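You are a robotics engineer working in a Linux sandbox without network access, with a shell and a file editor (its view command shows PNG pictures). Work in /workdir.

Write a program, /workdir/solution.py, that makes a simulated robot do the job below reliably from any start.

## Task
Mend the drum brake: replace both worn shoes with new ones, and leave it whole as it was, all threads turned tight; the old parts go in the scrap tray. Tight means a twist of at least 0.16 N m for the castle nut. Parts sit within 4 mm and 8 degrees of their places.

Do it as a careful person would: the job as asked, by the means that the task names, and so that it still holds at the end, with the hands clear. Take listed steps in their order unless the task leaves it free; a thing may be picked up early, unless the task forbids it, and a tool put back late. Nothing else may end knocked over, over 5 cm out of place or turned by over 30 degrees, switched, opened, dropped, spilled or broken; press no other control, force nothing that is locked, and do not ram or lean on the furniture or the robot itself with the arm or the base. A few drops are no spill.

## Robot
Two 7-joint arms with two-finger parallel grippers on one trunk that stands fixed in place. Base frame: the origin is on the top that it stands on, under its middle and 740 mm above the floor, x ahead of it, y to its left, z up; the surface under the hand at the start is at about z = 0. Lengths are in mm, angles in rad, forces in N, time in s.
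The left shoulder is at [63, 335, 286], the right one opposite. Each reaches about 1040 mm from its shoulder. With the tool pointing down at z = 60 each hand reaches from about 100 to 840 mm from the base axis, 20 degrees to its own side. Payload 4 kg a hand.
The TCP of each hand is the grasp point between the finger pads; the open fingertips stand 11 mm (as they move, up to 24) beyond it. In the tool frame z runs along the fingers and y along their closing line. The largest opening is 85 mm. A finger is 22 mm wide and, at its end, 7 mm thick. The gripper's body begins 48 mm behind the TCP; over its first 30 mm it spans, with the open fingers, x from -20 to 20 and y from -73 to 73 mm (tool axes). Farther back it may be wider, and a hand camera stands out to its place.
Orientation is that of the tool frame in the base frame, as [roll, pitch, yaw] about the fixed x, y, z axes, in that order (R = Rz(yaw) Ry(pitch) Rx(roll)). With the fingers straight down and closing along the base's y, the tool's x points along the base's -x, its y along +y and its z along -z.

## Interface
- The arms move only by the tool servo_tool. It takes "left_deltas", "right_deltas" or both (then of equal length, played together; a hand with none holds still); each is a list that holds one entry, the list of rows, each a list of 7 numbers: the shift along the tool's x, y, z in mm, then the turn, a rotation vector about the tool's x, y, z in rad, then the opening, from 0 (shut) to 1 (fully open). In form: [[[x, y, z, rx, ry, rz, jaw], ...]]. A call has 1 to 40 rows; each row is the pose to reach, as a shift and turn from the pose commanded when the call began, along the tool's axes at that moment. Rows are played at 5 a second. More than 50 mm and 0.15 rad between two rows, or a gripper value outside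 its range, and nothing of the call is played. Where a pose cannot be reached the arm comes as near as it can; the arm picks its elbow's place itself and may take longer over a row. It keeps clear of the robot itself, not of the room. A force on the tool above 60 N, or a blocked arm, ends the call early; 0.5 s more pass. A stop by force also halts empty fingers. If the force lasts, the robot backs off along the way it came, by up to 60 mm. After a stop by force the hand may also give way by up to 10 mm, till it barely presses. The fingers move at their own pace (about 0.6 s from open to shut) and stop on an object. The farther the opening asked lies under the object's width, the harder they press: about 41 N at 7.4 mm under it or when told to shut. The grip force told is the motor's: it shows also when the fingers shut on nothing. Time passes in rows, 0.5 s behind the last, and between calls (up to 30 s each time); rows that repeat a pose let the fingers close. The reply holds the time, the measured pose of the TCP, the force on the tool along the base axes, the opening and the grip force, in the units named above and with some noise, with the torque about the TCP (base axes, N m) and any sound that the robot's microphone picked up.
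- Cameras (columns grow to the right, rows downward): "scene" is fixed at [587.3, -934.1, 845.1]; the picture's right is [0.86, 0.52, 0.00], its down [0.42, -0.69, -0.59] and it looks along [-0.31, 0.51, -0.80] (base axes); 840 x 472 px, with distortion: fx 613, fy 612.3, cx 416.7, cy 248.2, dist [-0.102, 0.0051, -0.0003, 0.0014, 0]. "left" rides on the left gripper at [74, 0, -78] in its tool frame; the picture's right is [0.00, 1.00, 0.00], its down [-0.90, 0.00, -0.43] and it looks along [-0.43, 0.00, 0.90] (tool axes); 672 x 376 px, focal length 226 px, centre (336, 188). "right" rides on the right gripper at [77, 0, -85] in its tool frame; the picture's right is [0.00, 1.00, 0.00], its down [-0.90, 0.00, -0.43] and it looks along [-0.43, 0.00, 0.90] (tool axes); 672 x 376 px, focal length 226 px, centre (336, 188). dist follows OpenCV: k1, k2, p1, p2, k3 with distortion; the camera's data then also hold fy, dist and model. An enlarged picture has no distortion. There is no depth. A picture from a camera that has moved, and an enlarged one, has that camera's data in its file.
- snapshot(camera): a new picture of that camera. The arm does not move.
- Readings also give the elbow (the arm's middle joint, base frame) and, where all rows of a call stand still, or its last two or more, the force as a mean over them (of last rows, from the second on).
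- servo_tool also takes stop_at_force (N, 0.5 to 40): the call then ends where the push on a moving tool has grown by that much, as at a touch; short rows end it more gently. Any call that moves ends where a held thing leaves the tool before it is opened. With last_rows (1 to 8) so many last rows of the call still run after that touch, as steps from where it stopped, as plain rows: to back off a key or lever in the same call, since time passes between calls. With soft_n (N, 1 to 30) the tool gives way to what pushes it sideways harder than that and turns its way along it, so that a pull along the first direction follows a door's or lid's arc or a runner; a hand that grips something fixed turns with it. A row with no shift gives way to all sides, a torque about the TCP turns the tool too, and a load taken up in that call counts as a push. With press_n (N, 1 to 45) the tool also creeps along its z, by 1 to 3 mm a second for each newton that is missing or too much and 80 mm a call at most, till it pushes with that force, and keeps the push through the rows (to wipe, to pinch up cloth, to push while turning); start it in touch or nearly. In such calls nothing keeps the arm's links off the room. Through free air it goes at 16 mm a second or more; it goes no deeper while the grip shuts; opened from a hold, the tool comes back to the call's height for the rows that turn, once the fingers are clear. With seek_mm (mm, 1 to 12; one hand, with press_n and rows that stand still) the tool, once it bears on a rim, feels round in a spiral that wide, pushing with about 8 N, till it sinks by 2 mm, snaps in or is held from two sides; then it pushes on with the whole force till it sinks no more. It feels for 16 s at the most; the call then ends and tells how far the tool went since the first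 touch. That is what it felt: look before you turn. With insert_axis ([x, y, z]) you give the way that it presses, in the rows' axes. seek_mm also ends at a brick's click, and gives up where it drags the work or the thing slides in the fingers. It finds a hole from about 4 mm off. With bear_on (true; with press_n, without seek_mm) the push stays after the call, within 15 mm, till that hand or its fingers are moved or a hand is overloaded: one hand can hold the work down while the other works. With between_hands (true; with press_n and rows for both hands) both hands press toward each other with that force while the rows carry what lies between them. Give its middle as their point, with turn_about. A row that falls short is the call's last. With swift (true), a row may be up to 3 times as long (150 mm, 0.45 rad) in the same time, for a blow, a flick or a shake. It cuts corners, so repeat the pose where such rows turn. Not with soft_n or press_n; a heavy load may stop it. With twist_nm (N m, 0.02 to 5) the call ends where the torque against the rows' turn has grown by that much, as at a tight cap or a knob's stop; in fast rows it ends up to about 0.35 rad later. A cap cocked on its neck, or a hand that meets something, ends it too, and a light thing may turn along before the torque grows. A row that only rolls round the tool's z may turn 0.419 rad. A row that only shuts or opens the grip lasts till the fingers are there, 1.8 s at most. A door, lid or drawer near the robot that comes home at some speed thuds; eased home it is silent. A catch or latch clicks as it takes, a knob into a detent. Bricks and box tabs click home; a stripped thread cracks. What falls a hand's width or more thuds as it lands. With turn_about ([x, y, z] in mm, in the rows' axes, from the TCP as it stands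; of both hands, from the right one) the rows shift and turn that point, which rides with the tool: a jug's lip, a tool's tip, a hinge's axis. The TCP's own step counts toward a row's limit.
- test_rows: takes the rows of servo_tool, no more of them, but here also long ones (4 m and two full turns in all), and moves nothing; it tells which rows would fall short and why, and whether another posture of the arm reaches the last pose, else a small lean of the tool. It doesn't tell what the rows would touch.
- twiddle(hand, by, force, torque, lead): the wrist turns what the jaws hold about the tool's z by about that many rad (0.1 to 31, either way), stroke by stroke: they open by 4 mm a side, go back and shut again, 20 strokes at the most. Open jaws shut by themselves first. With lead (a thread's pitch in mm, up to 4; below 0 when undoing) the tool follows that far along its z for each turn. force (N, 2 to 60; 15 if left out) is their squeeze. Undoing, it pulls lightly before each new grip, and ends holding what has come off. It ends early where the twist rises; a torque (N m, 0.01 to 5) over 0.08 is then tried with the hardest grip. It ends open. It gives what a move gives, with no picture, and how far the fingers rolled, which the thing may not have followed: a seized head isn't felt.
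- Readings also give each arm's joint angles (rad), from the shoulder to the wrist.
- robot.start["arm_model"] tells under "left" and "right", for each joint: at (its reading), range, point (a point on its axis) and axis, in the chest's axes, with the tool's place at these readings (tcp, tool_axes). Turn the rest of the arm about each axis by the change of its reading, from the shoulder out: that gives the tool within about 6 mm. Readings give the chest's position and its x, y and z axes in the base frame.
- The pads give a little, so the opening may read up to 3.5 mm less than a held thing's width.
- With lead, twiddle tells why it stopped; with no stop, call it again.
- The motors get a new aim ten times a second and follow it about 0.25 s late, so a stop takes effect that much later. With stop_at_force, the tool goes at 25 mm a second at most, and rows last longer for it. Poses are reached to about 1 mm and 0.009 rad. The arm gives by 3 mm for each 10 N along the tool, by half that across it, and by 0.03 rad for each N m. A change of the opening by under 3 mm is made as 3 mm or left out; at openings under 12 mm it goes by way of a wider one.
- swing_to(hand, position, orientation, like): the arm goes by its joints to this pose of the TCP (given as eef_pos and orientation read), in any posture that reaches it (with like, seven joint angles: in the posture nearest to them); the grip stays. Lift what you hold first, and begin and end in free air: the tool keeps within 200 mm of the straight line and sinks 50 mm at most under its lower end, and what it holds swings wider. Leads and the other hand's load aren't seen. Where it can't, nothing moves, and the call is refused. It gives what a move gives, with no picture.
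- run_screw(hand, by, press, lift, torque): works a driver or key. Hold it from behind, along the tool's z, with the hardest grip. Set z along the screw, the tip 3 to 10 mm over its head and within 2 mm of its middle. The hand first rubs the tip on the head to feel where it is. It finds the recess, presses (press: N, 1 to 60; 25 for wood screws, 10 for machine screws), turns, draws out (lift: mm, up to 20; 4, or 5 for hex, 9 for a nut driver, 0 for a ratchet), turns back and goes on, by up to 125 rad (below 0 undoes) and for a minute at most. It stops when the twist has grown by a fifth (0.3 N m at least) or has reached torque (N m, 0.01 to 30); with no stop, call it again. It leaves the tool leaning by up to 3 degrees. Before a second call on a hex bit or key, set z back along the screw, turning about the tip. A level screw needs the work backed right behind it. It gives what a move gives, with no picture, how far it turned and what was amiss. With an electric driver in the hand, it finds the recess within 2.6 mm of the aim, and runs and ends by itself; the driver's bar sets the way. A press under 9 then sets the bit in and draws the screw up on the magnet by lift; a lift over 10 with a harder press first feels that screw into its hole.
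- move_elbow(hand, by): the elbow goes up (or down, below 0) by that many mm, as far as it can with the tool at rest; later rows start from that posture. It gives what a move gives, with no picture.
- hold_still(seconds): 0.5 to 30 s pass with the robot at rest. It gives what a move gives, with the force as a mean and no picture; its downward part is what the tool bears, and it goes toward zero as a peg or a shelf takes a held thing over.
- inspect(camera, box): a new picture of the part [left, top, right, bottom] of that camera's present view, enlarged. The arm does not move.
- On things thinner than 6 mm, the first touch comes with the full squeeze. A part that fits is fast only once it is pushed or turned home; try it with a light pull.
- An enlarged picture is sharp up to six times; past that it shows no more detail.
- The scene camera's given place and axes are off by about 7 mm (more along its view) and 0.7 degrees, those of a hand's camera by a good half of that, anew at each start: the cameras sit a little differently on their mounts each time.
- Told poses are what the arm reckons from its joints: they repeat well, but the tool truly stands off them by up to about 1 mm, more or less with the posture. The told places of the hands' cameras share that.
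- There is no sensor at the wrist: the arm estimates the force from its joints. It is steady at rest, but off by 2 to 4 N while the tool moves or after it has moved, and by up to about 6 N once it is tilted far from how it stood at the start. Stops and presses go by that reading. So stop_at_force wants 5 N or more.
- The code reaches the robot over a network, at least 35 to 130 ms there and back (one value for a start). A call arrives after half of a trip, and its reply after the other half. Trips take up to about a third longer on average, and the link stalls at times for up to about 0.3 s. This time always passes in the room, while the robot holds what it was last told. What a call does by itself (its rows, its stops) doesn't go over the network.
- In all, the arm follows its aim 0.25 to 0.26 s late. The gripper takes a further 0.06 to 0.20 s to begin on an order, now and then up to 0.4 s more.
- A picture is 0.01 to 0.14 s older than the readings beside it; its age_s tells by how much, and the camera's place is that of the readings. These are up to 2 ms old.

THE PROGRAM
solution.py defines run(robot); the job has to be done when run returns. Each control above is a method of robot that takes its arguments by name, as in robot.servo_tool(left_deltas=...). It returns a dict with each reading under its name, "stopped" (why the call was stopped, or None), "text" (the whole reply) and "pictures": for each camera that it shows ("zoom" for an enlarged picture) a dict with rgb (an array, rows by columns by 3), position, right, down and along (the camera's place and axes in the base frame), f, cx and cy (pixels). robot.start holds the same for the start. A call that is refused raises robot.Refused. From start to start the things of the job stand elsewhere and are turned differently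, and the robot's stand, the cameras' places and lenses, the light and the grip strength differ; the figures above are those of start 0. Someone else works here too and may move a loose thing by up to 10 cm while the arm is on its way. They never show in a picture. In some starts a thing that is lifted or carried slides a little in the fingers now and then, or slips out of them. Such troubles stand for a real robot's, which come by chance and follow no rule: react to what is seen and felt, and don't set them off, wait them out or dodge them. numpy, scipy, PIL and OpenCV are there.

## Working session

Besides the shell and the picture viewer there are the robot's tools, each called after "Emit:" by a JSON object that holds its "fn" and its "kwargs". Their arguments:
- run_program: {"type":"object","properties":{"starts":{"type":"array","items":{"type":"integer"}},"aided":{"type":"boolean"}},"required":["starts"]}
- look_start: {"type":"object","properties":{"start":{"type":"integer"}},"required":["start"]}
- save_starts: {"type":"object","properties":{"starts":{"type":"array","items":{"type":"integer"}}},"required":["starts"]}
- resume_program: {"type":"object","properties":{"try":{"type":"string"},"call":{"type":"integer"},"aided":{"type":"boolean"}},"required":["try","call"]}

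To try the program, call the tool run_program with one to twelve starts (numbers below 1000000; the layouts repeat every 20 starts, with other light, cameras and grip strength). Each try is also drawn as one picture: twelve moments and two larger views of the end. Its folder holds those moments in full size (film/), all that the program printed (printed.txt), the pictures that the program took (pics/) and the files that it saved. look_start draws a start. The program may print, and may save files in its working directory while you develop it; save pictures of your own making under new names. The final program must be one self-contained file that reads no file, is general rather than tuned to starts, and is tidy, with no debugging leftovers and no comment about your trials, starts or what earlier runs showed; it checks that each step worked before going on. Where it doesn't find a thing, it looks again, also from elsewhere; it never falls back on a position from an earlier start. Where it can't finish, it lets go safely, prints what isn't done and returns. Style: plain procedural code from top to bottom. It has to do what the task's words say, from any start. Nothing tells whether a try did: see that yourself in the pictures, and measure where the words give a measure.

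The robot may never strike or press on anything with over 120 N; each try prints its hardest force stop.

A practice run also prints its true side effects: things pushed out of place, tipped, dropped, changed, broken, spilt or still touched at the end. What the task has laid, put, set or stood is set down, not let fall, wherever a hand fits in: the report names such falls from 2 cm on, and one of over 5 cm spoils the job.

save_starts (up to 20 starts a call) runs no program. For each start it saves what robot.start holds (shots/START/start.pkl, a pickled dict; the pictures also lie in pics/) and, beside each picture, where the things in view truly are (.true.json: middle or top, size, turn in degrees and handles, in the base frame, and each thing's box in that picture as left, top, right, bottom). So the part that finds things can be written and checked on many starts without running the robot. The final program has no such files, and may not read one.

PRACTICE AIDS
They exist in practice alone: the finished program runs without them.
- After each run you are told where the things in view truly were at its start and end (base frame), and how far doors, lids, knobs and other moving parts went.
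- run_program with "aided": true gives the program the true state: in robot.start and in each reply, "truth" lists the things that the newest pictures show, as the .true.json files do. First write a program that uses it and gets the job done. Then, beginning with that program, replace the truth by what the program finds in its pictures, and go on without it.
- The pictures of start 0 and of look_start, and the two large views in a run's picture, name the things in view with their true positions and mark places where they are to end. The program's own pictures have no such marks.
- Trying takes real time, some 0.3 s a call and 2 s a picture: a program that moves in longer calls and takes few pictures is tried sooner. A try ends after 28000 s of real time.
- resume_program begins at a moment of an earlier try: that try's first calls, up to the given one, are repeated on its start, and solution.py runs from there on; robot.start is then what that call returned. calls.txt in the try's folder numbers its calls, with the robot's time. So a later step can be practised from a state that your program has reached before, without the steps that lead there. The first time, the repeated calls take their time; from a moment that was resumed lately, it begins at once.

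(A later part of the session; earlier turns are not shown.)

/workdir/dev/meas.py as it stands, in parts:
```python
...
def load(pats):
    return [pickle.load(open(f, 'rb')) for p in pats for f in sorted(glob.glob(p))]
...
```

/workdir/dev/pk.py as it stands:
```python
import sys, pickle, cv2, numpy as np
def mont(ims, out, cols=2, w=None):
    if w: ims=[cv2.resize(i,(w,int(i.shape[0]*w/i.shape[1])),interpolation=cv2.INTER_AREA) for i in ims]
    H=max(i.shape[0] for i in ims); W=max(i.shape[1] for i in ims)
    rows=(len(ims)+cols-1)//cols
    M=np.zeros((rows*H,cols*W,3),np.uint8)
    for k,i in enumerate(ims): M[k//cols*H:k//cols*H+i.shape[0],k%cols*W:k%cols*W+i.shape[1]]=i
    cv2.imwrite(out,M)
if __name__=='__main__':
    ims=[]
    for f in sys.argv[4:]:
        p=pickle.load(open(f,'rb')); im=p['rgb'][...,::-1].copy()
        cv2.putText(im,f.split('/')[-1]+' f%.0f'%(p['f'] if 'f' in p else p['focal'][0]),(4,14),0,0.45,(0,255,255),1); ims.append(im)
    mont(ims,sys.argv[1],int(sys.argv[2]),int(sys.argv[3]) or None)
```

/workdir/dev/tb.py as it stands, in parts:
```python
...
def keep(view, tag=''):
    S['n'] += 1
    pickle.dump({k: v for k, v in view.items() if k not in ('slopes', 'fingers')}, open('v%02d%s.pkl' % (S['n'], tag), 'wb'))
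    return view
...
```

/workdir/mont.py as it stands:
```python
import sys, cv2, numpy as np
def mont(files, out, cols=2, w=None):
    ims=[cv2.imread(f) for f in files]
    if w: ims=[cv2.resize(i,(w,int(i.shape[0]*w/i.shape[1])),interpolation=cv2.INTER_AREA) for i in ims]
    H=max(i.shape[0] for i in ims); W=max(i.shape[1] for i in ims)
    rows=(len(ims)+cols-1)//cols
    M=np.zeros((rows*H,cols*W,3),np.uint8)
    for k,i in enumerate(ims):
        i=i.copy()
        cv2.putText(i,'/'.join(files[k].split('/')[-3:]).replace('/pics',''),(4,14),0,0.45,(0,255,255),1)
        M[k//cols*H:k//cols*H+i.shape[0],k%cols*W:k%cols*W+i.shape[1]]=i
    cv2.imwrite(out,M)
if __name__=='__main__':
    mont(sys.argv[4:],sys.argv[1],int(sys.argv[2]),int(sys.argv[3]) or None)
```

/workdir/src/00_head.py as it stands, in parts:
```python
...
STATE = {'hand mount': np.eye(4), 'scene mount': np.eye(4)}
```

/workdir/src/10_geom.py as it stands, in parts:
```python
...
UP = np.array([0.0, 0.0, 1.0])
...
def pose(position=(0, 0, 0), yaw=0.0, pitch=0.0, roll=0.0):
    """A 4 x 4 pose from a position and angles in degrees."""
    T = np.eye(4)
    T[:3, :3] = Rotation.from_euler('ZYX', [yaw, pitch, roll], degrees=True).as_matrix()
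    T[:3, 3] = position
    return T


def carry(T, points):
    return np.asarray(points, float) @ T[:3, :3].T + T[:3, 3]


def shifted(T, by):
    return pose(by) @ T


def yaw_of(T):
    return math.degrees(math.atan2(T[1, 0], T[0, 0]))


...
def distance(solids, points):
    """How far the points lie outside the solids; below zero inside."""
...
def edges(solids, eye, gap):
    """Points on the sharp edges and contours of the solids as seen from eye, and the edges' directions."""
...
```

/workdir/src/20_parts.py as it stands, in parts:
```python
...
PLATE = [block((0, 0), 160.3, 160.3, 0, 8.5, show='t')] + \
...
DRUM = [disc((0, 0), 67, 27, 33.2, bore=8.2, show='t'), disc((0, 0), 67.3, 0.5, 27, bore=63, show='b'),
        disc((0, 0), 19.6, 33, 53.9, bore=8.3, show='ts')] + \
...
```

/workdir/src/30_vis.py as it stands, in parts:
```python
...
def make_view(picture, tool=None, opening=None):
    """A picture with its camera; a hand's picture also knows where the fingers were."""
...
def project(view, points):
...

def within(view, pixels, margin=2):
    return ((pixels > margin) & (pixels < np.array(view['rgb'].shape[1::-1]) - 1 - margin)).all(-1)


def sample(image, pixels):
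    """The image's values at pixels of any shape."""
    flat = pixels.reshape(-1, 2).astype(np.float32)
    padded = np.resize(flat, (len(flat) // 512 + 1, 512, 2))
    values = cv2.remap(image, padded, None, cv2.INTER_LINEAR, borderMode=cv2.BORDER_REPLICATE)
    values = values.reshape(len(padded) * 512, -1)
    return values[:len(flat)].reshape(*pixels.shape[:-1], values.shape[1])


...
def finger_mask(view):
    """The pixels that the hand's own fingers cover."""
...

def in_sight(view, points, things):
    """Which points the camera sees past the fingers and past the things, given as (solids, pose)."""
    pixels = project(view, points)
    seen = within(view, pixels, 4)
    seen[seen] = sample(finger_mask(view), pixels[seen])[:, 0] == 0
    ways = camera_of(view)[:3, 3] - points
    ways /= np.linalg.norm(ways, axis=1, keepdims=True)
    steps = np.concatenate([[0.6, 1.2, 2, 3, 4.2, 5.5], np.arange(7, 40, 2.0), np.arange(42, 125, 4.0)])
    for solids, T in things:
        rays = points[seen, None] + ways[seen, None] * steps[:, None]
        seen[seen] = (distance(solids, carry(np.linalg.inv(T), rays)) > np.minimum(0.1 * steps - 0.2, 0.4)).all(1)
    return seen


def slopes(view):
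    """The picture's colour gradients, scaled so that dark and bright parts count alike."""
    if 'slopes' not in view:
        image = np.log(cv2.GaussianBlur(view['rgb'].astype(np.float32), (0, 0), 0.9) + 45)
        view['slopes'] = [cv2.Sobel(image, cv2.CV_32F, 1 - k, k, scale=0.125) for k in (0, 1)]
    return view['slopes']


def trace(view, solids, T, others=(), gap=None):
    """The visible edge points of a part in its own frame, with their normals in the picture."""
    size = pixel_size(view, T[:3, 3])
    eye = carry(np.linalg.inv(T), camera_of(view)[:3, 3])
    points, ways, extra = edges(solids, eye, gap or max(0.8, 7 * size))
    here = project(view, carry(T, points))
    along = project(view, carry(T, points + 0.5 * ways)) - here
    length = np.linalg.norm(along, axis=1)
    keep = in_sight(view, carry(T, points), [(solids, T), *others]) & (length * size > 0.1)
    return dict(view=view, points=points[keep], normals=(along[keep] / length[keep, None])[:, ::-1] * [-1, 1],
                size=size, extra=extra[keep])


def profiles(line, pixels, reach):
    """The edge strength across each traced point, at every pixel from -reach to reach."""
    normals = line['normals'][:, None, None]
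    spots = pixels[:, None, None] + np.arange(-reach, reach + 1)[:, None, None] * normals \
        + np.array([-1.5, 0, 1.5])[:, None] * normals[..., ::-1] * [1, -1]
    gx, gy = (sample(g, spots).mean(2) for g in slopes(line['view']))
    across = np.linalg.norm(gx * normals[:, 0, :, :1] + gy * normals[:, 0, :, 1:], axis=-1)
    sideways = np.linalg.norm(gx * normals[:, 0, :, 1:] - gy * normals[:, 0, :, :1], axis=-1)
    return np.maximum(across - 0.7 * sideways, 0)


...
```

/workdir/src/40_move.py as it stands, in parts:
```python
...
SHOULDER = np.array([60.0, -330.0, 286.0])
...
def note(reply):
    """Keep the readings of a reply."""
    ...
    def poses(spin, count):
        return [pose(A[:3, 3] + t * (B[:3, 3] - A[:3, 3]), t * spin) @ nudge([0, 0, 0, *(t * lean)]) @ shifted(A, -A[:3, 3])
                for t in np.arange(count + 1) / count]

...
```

Emit:
{"fn": "run_program", "kwargs": {"starts": [0,2,4,5,6,7,11,14,16,17,18,19], "aided": true}}

```text
start 0: the program ran to its end; ended at 23 s after 16 calls; force stops 0; side effects: none; picture: runs/016_start0/film.png
truly, at the start (base frame, mm): new brake shoe middle [514.0, -534.0, 14.0], turned -74.0 degrees; new brake shoe middle [381.0, -604.0, 14.0], turned 57.0 degrees; brake drum middle [297.0, -396.0, 74.0], turned -45.0 degrees; thick brass washer middle [297.0, -396.0, 104.0], turned -45.0 degrees; castle nut middle [297.0, -396.0, 114.0], turned -45.0 degrees; scrap tray top [159.0, -138.0, 4.0], turned -45.0 degrees; leaflet middle [519.0, -147.0, 133.0], turned -41.0 degrees
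truly, at the end (base frame, mm): new brake shoe middle [514.0, -534.0, 14.0], turned -74.0 degrees; new brake shoe middle [381.0, -604.0, 14.0], turned 57.0 degrees; brake drum middle [297.0, -396.0, 74.0], turned -45.0 degrees; thick brass washer middle [297.0, -396.0, 104.0], turned -45.0 degrees; castle nut middle [297.0, -396.0, 114.0], turned -45.0 degrees; scrap tray top [159.0, -138.0, 4.0], turned -45.0 degrees; leaflet middle [519.0, -147.0, 133.0], turned -41.0 degrees; scrap tray middle [159.0, -138.0, 18.0], turned -45.0 degrees

start 2: the program ran to its end; ended at 32 s after 18 calls; force stops 0; side effects: none; picture: runs/016_start2/film.png
truly, at the start (base frame, mm): new brake shoe middle [272.0, -531.0, 14.0], turned 80.0 degrees; new brake shoe middle [433.0, -507.0, 14.0], turned 26.0 degrees; brake drum middle [297.0, -396.0, 74.0], turned -45.0 degrees; thick brass washer middle [297.0, -396.0, 104.0], turned -45.0 degrees; castle nut middle [297.0, -396.0, 114.0], turned -45.0 degrees; scrap tray top [159.0, -138.0, 4.0], turned -45.0 degrees; leaflet middle [495.0, -94.0, 133.0], turned -48.0 degrees
truly, at the end (base frame, mm): new brake shoe middle [272.0, -531.0, 14.0], turned 80.0 degrees; new brake shoe middle [433.0, -507.0, 14.0], turned 26.0 degrees; brake drum middle [297.0, -396.0, 74.0], turned -45.0 degrees; thick brass washer middle [297.0, -396.0, 104.0], turned -45.0 degrees; castle nut middle [297.0, -396.0, 114.0], turned -45.0 degrees; scrap tray top [159.0, -138.0, 4.0], turned -45.0 degrees; leaflet middle [495.0, -94.0, 133.0], turned -48.0 degrees; scrap tray middle [159.0, -138.0, 18.0], turned -45.0 degrees
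odd t 32.1 p [319.1, -385.5, 169.8] e [-0.   0.  -0.1] F [1.1, -0.6, -0.1] M [0.2, 0.39, -0.14] w 85.2 g 0.1 j7 -65/-138

start 4: the program ran to its end; ended at 23 s after 16 calls; force stops 0; side effects: none; picture: runs/016_start4/film.png
truly, at the start (base frame, mm): new brake shoe middle [354.0, -598.0, 14.0], turned 43.0 degrees; new brake shoe middle [525.0, -620.0, 14.0], turned -36.0 degrees; brake drum middle [297.0, -396.0, 74.0], turned -45.0 degrees; thick brass washer middle [297.0, -396.0, 104.0], turned -45.0 degrees; castle nut middle [297.0, -396.0, 114.0], turned -45.0 degrees; scrap tray top [159.0, -138.0, 4.0], turned -45.0 degrees; leaflet middle [519.0, -265.0, 133.0], turned -26.0 degrees
truly, at the end (base frame, mm): new brake shoe middle [354.0, -598.0, 14.0], turned 43.0 degrees; new brake shoe middle [525.0, -620.0, 14.0], turned -36.0 degrees; brake drum middle [297.0, -396.0, 74.0], turned -45.0 degrees; thick brass washer middle [297.0, -396.0, 104.0], turned -45.0 degrees; castle nut middle [297.0, -396.0, 114.0], turned -45.0 degrees; scrap tray top [159.0, -138.0, 4.0], turned -45.0 degrees; leaflet middle [519.0, -265.0, 133.0], turned -26.0 degrees; scrap tray middle [159.0, -138.0, 18.0], turned -45.0 degrees

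start 5: the program ran to its end; ended at 25 s after 16 calls; force stops 0; side effects: none; picture: runs/016_start5/film.png
truly, at the start (base frame, mm): new brake shoe middle [422.0, -544.0, 14.0], turned 136.0 degrees; new brake shoe middle [642.0, -478.0, 14.0], turned 163.0 degrees; brake drum middle [297.0, -396.0, 74.0], turned -45.0 degrees; thick brass washer middle [297.0, -396.0, 104.0], turned -45.0 degrees; castle nut middle [297.0, -396.0, 114.0], turned -45.0 degrees; scrap tray top [159.0, -138.0, 4.0], turned -45.0 degrees; leaflet middle [520.0, -175.0, 133.0], turned -54.0 degrees; cork friction disc middle [658.0, -665.0, 28.0], turned -22.0 degrees; scrap tray middle [159.0, -138.0, 18.0], turned -45.0 degrees; cork friction disc middle [552.0, -771.0, 28.0], turned -36.0 degrees
truly, at the end (base frame, mm): new brake shoe middle [422.0, -544.0, 14.0], turned 136.0 degrees; new brake shoe middle [642.0, -478.0, 14.0], turned 163.0 degrees; brake drum middle [297.0, -396.0, 74.0], turned -45.0 degrees; thick brass washer middle [297.0, -396.0, 104.0], turned -45.0 degrees; castle nut middle [297.0, -396.0, 114.0], turned -45.0 degrees; scrap tray top [159.0, -138.0, 4.0], turned -45.0 degrees; leaflet middle [520.0, -175.0, 133.0], turned -54.0 degrees; scrap tray middle [159.0, -138.0, 18.0], turned -45.0 degrees

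start 6: the program ran to its end; ended at 24 s after 16 calls; force stops 0; side effects: none; picture: runs/016_start6/film.png
truly, at the start (base frame, mm): new brake shoe middle [284.0, -545.0, 14.0], turned 26.0 degrees; new brake shoe middle [456.0, -394.0, 14.0], turned -144.0 degrees; brake drum middle [262.0, -361.0, 74.0], turned -45.0 degrees; thick brass washer middle [262.0, -361.0, 104.0], turned -45.0 degrees; castle nut middle [262.0, -361.0, 114.0], turned -45.0 degrees; scrap tray top [124.0, -103.0, 4.0], turned -45.0 degrees; leaflet middle [553.0, -177.0, 133.0], turned -39.0 degrees; cork friction disc middle [516.0, -735.0, 28.0], turned -36.0 degrees
truly, at the end (base frame, mm): new brake shoe middle [284.0, -545.0, 14.0], turned 26.0 degrees; new brake shoe middle [456.0, -394.0, 14.0], turned -144.0 degrees; brake drum middle [262.0, -361.0, 74.0], turned -45.0 degrees; thick brass washer middle [262.0, -361.0, 104.0], turned -45.0 degrees; castle nut middle [262.0, -361.0, 114.0], turned -45.0 degrees; scrap tray top [124.0, -103.0, 4.0], turned -45.0 degrees; leaflet middle [553.0, -177.0, 133.0], turned -39.0 degrees; scrap tray middle [124.0, -103.0, 18.0], turned -45.0 degrees

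start 7: the program ran to its end; ended at 23 s after 16 calls; force stops 0; side effects: none; picture: runs/016_start7/film.png
truly, at the start (base frame, mm): new brake shoe middle [498.0, -555.0, 14.0], turned 100.0 degrees; new brake shoe middle [514.0, -739.0, 14.0], turned -94.0 degrees; brake drum middle [368.0, -467.0, 74.0], turned -45.0 degrees; thick brass washer middle [368.0, -467.0, 104.0], turned -45.0 degrees; castle nut middle [368.0, -467.0, 114.0], turned -45.0 degrees; scrap tray top [230.0, -209.0, 4.0], turned -45.0 degrees; leaflet middle [496.0, -135.0, 133.0], turned -32.0 degrees
truly, at the end (base frame, mm): new brake shoe middle [498.0, -555.0, 14.0], turned 100.0 degrees; new brake shoe middle [514.0, -739.0, 14.0], turned -94.0 degrees; brake drum middle [368.0, -467.0, 74.0], turned -45.0 degrees; thick brass washer middle [368.0, -467.0, 104.0], turned -45.0 degrees; castle nut middle [368.0, -467.0, 114.0], turned -45.0 degrees; scrap tray top [230.0, -209.0, 4.0], turned -45.0 degrees; leaflet middle [496.0, -135.0, 133.0], turned -32.0 degrees; scrap tray middle [230.0, -209.0, 18.0], turned -45.0 degrees

start 11: the program ran to its end; ended at 24 s after 16 calls; force stops 0; side effects: none; picture: runs/016_start11/film.png
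truly, at the start (base frame, mm): new brake shoe middle [375.0, -559.0, 14.0], turned 96.0 degrees; new brake shoe middle [411.0, -269.0, 14.0], turned -101.0 degrees; brake drum middle [262.0, -361.0, 74.0], turned -45.0 degrees; thick brass washer middle [262.0, -361.0, 104.0], turned -45.0 degrees; castle nut middle [262.0, -361.0, 114.0], turned -45.0 degrees; scrap tray top [124.0, -103.0, 4.0], turned -45.0 degrees; leaflet middle [535.0, -125.0, 133.0], turned -42.0 degrees; scrap tray middle [124.0, -103.0, 18.0], turned -45.0 degrees
truly, at the end (base frame, mm): new brake shoe middle [375.0, -559.0, 14.0], turned 96.0 degrees; new brake shoe middle [411.0, -269.0, 14.0], turned -101.0 degrees; brake drum middle [262.0, -361.0, 74.0], turned -45.0 degrees; thick brass washer middle [262.0, -361.0, 104.0], turned -45.0 degrees; castle nut middle [262.0, -361.0, 114.0], turned -45.0 degrees; scrap tray top [124.0, -103.0, 4.0], turned -45.0 degrees; leaflet middle [535.0, -125.0, 133.0], turned -42.0 degrees; scrap tray middle [124.0, -103.0, 18.0], turned -45.0 degrees

start 14: the program ran to its end; ended at 23 s after 16 calls; force stops 0; side effects: none; picture: runs/016_start14/film.png
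truly, at the start (base frame, mm): new brake shoe middle [521.0, -630.0, 14.0], turned 124.0 degrees; new brake shoe middle [307.0, -601.0, 14.0], turned -159.0 degrees; brake drum middle [368.0, -467.0, 74.0], turned -45.0 degrees; thick brass washer middle [368.0, -467.0, 104.0], turned -45.0 degrees; castle nut middle [368.0, -467.0, 114.0], turned -45.0 degrees; scrap tray top [230.0, -209.0, 4.0], turned -45.0 degrees; leaflet middle [622.0, -243.0, 133.0], turned -48.0 degrees; scrap tray middle [230.0, -209.0, 18.0], turned -45.0 degrees
truly, at the end (base frame, mm): new brake shoe middle [521.0, -630.0, 14.0], turned 124.0 degrees; new brake shoe middle [307.0, -601.0, 14.0], turned -159.0 degrees; brake drum middle [368.0, -467.0, 74.0], turned -45.0 degrees; thick brass washer middle [368.0, -467.0, 104.0], turned -45.0 degrees; castle nut middle [368.0, -467.0, 114.0], turned -45.0 degrees; scrap tray top [230.0, -209.0, 4.0], turned -45.0 degrees; leaflet middle [622.0, -243.0, 133.0], turned -48.0 degrees; scrap tray middle [230.0, -209.0, 18.0], turned -45.0 degrees
odd t 22.7 p [379.4, -467.5, 169.8] e [ 0.1 -0.1 -0.1] F [0.3, 0.1, -3.6] M [0.04, 0.02, -0.12] w 85.2 g 0.1 j7 -90/-137

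start 16: the program ran to its end; ended at 23 s after 16 calls; force stops 0; side effects: none; picture: runs/016_start16/film.png
truly, at the start (base frame, mm): new brake shoe middle [425.0, -336.0, 14.0], turned -178.0 degrees; new brake shoe middle [432.0, -580.0, 14.0], turned -27.0 degrees; brake drum middle [332.0, -431.0, 74.0], turned -45.0 degrees; thick brass washer middle [332.0, -431.0, 104.0], turned -45.0 degrees; castle nut middle [332.0, -431.0, 114.0], turned -45.0 degrees; scrap tray top [194.0, -173.0, 4.0], turned -45.0 degrees; leaflet middle [644.0, -259.0, 133.0], turned -49.0 degrees
truly, at the end (base frame, mm): new brake shoe middle [425.0, -336.0, 14.0], turned -178.0 degrees; new brake shoe middle [432.0, -580.0, 14.0], turned -27.0 degrees; brake drum middle [332.0, -431.0, 74.0], turned -45.0 degrees; thick brass washer middle [332.0, -431.0, 104.0], turned -45.0 degrees; castle nut middle [332.0, -431.0, 114.0], turned -45.0 degrees; scrap tray top [194.0, -173.0, 4.0], turned -45.0 degrees; scrap tray middle [194.0, -173.0, 18.0], turned -45.0 degrees; leaflet middle [644.0, -259.0, 133.0], turned -49.0 degrees
odd t 22.6 p [348.7, -417.7, 170.0] e [-0.1 -0.1  0. ] F [0.4, -0.5, 2.4] M [-0.13, 0.18, -0.05] w 85.1 g 0.0 j7 -92/-138

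start 17: the program ran to its end; ended at 25 s after 16 calls; force stops 0; side effects: none; picture: runs/016_start17/film.png
truly, at the start (base frame, mm): new brake shoe middle [353.0, -561.0, 14.0], turned 165.0 degrees; new brake shoe middle [492.0, -437.0, 14.0], turned -46.0 degrees; brake drum middle [297.0, -396.0, 74.0], turned -45.0 degrees; thick brass washer middle [297.0, -396.0, 104.0], turned -45.0 degrees; castle nut middle [297.0, -396.0, 114.0], turned -45.0 degrees; scrap tray top [159.0, -138.0, 4.0], turned -45.0 degrees; leaflet middle [443.0, -52.0, 133.0], turned -53.0 degrees; cork friction disc middle [552.0, -771.0, 28.0], turned -36.0 degrees; cork friction disc middle [658.0, -665.0, 28.0], turned -22.0 degrees; scrap tray middle [159.0, -138.0, 18.0], turned -45.0 degrees
truly, at the end (base frame, mm): new brake shoe middle [353.0, -561.0, 14.0], turned 165.0 degrees; new brake shoe middle [492.0, -437.0, 14.0], turned -46.0 degrees; brake drum middle [297.0, -396.0, 74.0], turned -45.0 degrees; thick brass washer middle [297.0, -396.0, 104.0], turned -45.0 degrees; castle nut middle [297.0, -396.0, 114.0], turned -45.0 degrees; scrap tray top [159.0, -138.0, 4.0], turned -45.0 degrees; leaflet middle [443.0, -52.0, 133.0], turned -53.0 degrees; scrap tray middle [159.0, -138.0, 18.0], turned -45.0 degrees

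start 18: the program ran to its end; ended at 24 s after 16 calls; force stops 0; side effects: none; picture: runs/016_start18/film.png
truly, at the start (base frame, mm): new brake shoe middle [209.0, -502.0, 14.0], turned 38.0 degrees; new brake shoe middle [482.0, -525.0, 14.0], turned -179.0 degrees; brake drum middle [297.0, -396.0, 74.0], turned -45.0 degrees; thick brass washer middle [297.0, -396.0, 104.0], turned -45.0 degrees; castle nut middle [297.0, -396.0, 114.0], turned -45.0 degrees; scrap tray top [159.0, -138.0, 4.0], turned -45.0 degrees; leaflet middle [465.0, -113.0, 133.0], turned -57.0 degrees
truly, at the end (base frame, mm): new brake shoe middle [209.0, -502.0, 14.0], turned 38.0 degrees; new brake shoe middle [482.0, -525.0, 14.0], turned -179.0 degrees; brake drum middle [297.0, -396.0, 74.0], turned -45.0 degrees; thick brass washer middle [297.0, -396.0, 104.0], turned -45.0 degrees; castle nut middle [297.0, -396.0, 114.0], turned -45.0 degrees; scrap tray top [159.0, -138.0, 4.0], turned -45.0 degrees; leaflet middle [465.0, -113.0, 133.0], turned -57.0 degrees; scrap tray middle [159.0, -138.0, 18.0], turned -45.0 degrees

start 19: the program ran to its end; ended at 25 s after 16 calls; force stops 0; side effects: none; picture: runs/016_start19/film.png
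truly, at the start (base frame, mm): new brake shoe middle [370.0, -529.0, 14.0], turned -66.0 degrees; new brake shoe middle [491.0, -589.0, 14.0], turned 100.0 degrees; brake drum middle [297.0, -396.0, 74.0], turned -45.0 degrees; thick brass washer middle [297.0, -396.0, 104.0], turned -45.0 degrees; castle nut middle [297.0, -396.0, 114.0], turned -45.0 degrees; scrap tray top [159.0, -138.0, 4.0], turned -45.0 degrees; leaflet middle [473.0, -290.0, 133.0], turned -49.0 degrees
truly, at the end (base frame, mm): new brake shoe middle [370.0, -529.0, 14.0], turned -66.0 degrees; new brake shoe middle [491.0, -589.0, 14.0], turned 100.0 degrees; brake drum middle [297.0, -396.0, 74.0], turned -45.0 degrees; thick brass washer middle [297.0, -396.0, 104.0], turned -45.0 degrees; castle nut middle [297.0, -396.0, 114.0], turned -45.0 degrees; scrap tray top [159.0, -138.0, 4.0], turned -45.0 degrees; leaflet middle [473.0, -290.0, 133.0], turned -49.0 degrees; scrap tray middle [159.0, -138.0, 18.0], turned -45.0 degrees
```

```bash
cd /workdir && python3 mont.py tmp/a.png 4 480 runs/016_start2/film/{01,03,07,11}*.png runs/016_start14/film/{01,05,09,11}*.png; python3 dev/pk.py tmp/b.png 4 500 runs/016_start{4,14,19,11}/v0[1-4]*.pkl runs/016_start{2,14,17,11}/v05*.pkl
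```

```text
(no output)
```

View /workdir/tmp/a.png

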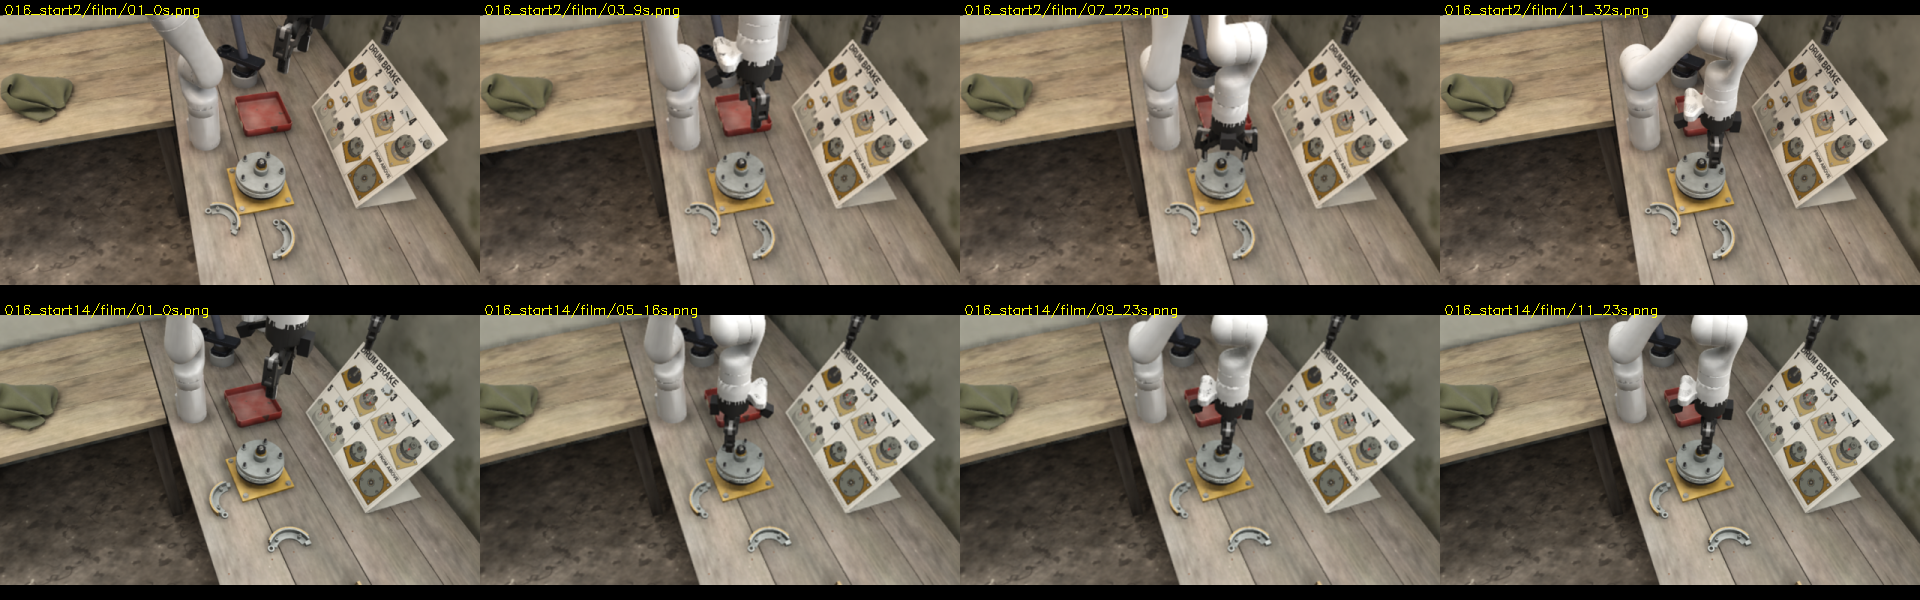

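View /workdir/tmp/b.png

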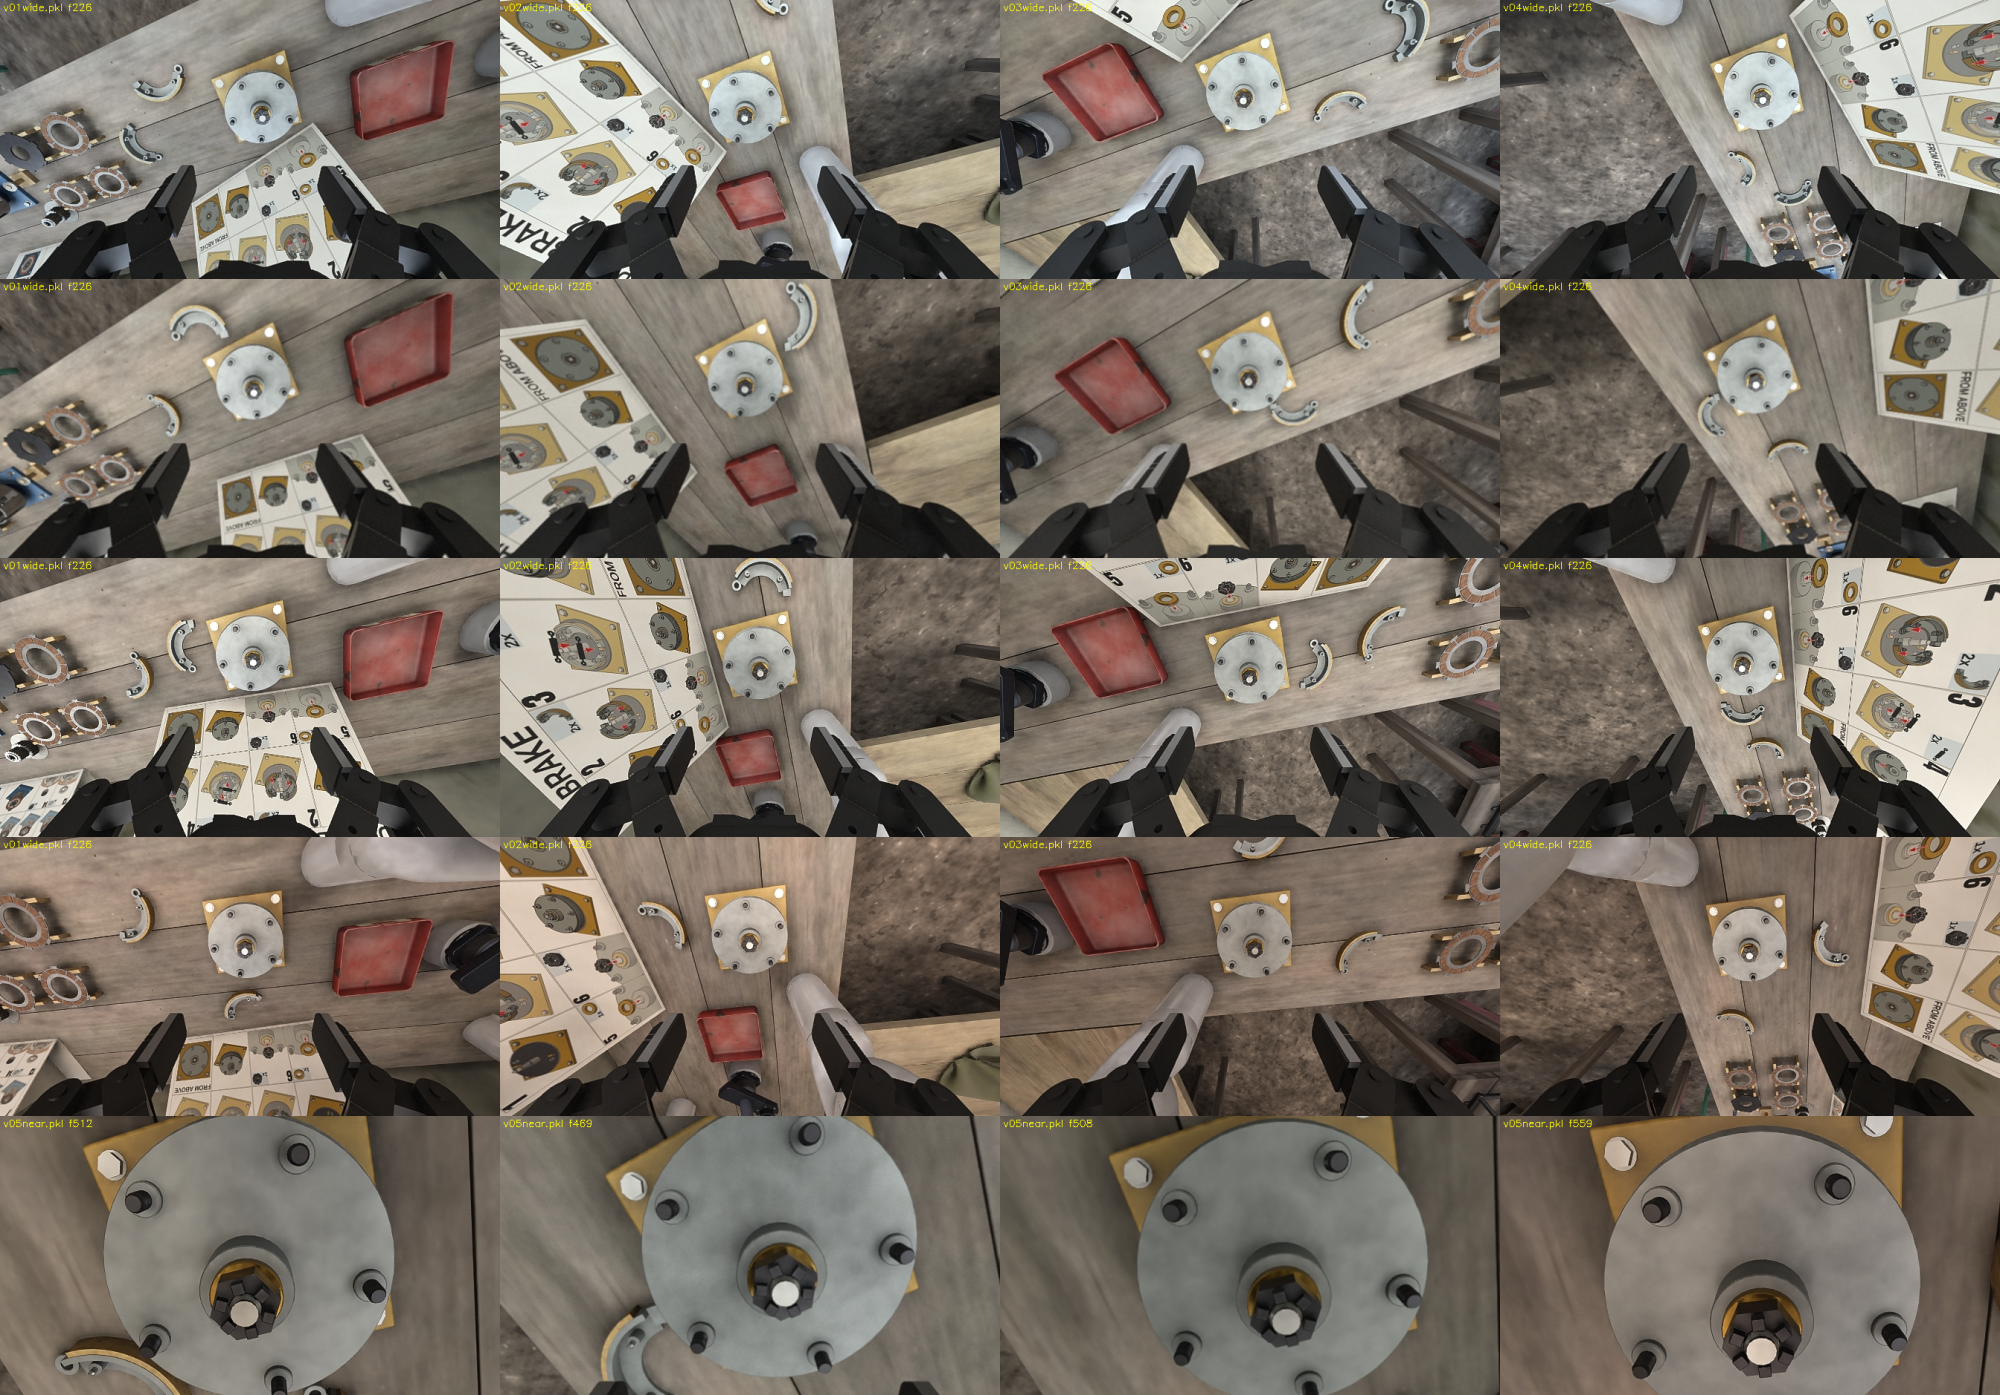

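```bash
cd /workdir && python3 - <<'E'
s=open('src/30_vis.py').read()
a=s.index('def slopes(view):'); b=s.index('def trace(')
s=s[:a]+'''def shades(view):
    """The picture smoothed, and scaled so that edges in dark and in bright parts count alike."""
    if 'shades' not in view:
        view['shades'] = np.log(cv2.GaussianBlur(view['rgb'].astype(np.float32), (0, 0), 0.9) + 45)
    return view['shades']


def slopes(image):
    return [cv2.Sobel(image, cv2.CV_32F, 1 - k, k, scale=0.125) for k in (0, 1)]


'''+s[b:]
s=s.replace("slopes(line['view'])","slopes(shades(line['view']))")
s=s.replace('''    pixels = project(view, points)
    seen = within(view, pixels, 4)
    seen[seen] = sample(finger_mask(view), pixels[seen])[:, 0] == 0
    ways =''','''    seen = unhidden(view, project(view, points))
    ways =''')
s=s.replace('''def in_sight(''','''def unhidden(view, pixels):
    """Which pixels lie inside the picture and beside the fingers."""
    inside = ((pixels > 4) & (pixels < np.array(view['rgb'].shape[1::-1]) - 5)).all(-1)
    return inside & (sample(finger_mask(view), pixels)[..., 0] == 0)


def in_sight(''')
a=s.index('def within('); b=s.index('def sample(')
s=s[:a]+s[b:]
s=s.rstrip('\n')+'''


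def ground_grid(centre, reach, grid, z=0.0):
    """Points of a level square round centre, indexed by their steps along y and x."""
    steps = np.arange(-int(reach / grid), int(reach / grid) + 1) * grid
    return np.stack(np.broadcast_arrays(centre[0] + steps, centre[1] + steps[:, None], z), -1).astype(np.float32)


def edge_field(views, points):
    """How clearly the pictures show an edge at each point of a level grid, and twice its direction, as a complex number."""
    total, count = 0, 0
    for view in views:
        pixels = project(view, points)
        gx, gy = slopes(sample(shades(view), pixels))
        seen = unhidden(view, pixels)
        total = total + seen * ((gx + 1j * gy) ** 2).sum(-1) / ((gx * gx + gy * gy).sum(-1) + 0.04 ** 2)
        count = count + seen
    return (total / np.maximum(count, min(len(views), 2))).astype(np.complex64)


def spot(views, solids, poses, centre, reach, grid, count=1):
    """The best matches of a part anywhere within reach of centre, as (score, pose). poses give its turns and heights."""
    points, ways, _ = edges(solids, 500 * UP, 3 * grid)
    border = int(np.linalg.norm(carry(poses[0], points)[:, :2], axis=1).max() / grid) + 4
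    places = ground_grid(centre, reach, grid)
    size, fields = len(places), {}
    best, which = np.full((size, size), -1, np.float32), np.zeros((size, size), int)
    for number, T in enumerate(poses):
        shown, directions = carry(T, points), ways @ T[:3, :3].T
        keep = (np.abs(directions[:, 2]) < 0.5) & (distance(solids, points + 3 * T[2, :3]) > 0)
        score = np.zeros((size, size), np.float32)
        for (x, y, z), (dx, dy, _) in zip(shown[keep] / grid, directions[keep]):
            level, sector = round(z / 2), round(math.atan2(dy, dx) / math.pi * 12 + 6) % 12
            if level not in fields:
                field = edge_field(views, ground_grid(centre, (size // 2 + border + 0.5) * grid, grid, 2 * level * grid))
                fields[level] = [(field * np.exp(-1j * k * math.pi / 6)).real.astype(np.float32) for k in range(12)]
            row, column = np.clip([border + round(y), border + round(x)], 0, 2 * border)
            score += fields[level][sector][row:row + size, column:column + size]
        score /= max(keep.sum(), 1)
        which[score > best] = number
        best = np.maximum(best, score)
    matches = []
    for _ in range(count):
        at = np.unravel_index(best.argmax(), best.shape)
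        matches.append((float(best[at]), shifted(poses[which[at]], places[at])))
        best[np.linalg.norm(places - places[at], axis=-1) < max(15, 0.4 * border * grid)] = -1
    return matches


'''
open('src/30_vis.py','w').write(s)
s=open('dev/tb.py').read().replace("('slopes', 'fingers')","('shades', 'fingers')")
open('dev/tb.py','w').write(s)
E
cat >> dev/lib.py <<'E'
import json
def truth(n):
    T = {}
    for c in ('scene', 'right', 'left'):
        for t in json.load(open(f'/workdir/shots/{n}/pics/000_{c}.true.json'))['things']:
            T[(t['name'], str(t.get('centre', t.get('top'))))] = t
    return list(T.values())
def true_of(n, name):
    return [t for t in truth(n) if name in t['name']]
SET = [0, 2, 4, 5, 6, 7, 11, 14, 16, 17, 18, 19]
E
cat > dev/t2.py <<'E'
from lib import *
CLOSED = PLATE + [dict(s, z=(s['z'][0] + 47, s['z'][1] + 47)) for s in DRUM[:3]]
for n in range(20):
    s=pickle.load(open(f'shots/{n}/start.pkl','rb')); note(s)
    V=[make_view(s['pictures']['scene']), make_view(s['pictures']['right'],STATE['tool'],85)]
    C=np.array(true_of(n,'drum')[0]['centre'])
    t=time.time(); out=[]
    for vs in (V[:1],V[1:]):
        m=spot(vs,CLOSED,[pose(yaw=a) for a in range(0,90,6)],SHOULDER+[250,-50,0],500,3,2)
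        out.append('%.2f (%.2f) err %.0f yaw %.0f'%(m[0][0],m[1][0],np.linalg.norm(m[0][1][:2,3]-C[:2]),yaw_of(m[0][1])))
    print(n,out,'%.1fs'%(time.time()-t))
E
python3 dev/t2.py
```

```text
0 ['0.46 (0.24) err 23 yaw 42', '0.45 (0.23) err 6 yaw 42'] 0.9s
1 ['0.44 (0.24) err 12 yaw 42', '0.53 (0.25) err 3 yaw 42'] 0.8s
2 ['0.49 (0.26) err 5 yaw 42', '0.55 (0.26) err 2 yaw 42'] 0.8s
3 ['0.36 (0.25) err 14 yaw 48', '0.48 (0.21) err 3 yaw 48'] 0.8s
4 ['0.45 (0.23) err 26 yaw 42', '0.51 (0.26) err 9 yaw 42'] 0.9s
5 ['0.47 (0.26) err 8 yaw 48', '0.28 (0.23) err 7 yaw 48'] 1.1s
6 ['0.44 (0.26) err 10 yaw 42', '0.45 (0.23) err 3 yaw 42'] 1.1s
7 ['0.45 (0.23) err 8 yaw 48', '0.51 (0.21) err 4 yaw 48'] 1.1s
8 ['0.48 (0.27) err 11 yaw 48', '0.63 (0.28) err 4 yaw 42'] 1.0s
9 ['0.40 (0.23) err 6 yaw 48', '0.46 (0.23) err 4 yaw 42'] 1.3s
10 ['0.37 (0.24) err 17 yaw 42', '0.56 (0.26) err 7 yaw 48'] 1.0s
11 ['0.49 (0.25) err 24 yaw 48', '0.41 (0.23) err 2 yaw 42'] 0.8s
12 ['0.42 (0.23) err 3 yaw 48', '0.52 (0.22) err 2 yaw 42'] 1.1s
13 ['0.44 (0.25) err 16 yaw 48', '0.44 (0.24) err 4 yaw 42'] 1.1s
14 ['0.48 (0.23) err 11 yaw 42', '0.60 (0.23) err 10 yaw 42'] 1.0s
15 ['0.44 (0.24) err 6 yaw 48', '0.52 (0.21) err 5 yaw 48'] 1.2s
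16 ['0.40 (0.25) err 21 yaw 42', '0.54 (0.22) err 4 yaw 48'] 1.1s
17 ['0.36 (0.24) err 11 yaw 48', '0.31 (0.23) err 16 yaw 42'] 1.0s
18 ['0.44 (0.23) err 21 yaw 48', '0.52 (0.23) err 7 yaw 42'] 1.0s
19 ['0.41 (0.22) err 22 yaw 48', '0.48 (0.22) err 4 yaw 48'] 1.0s
```

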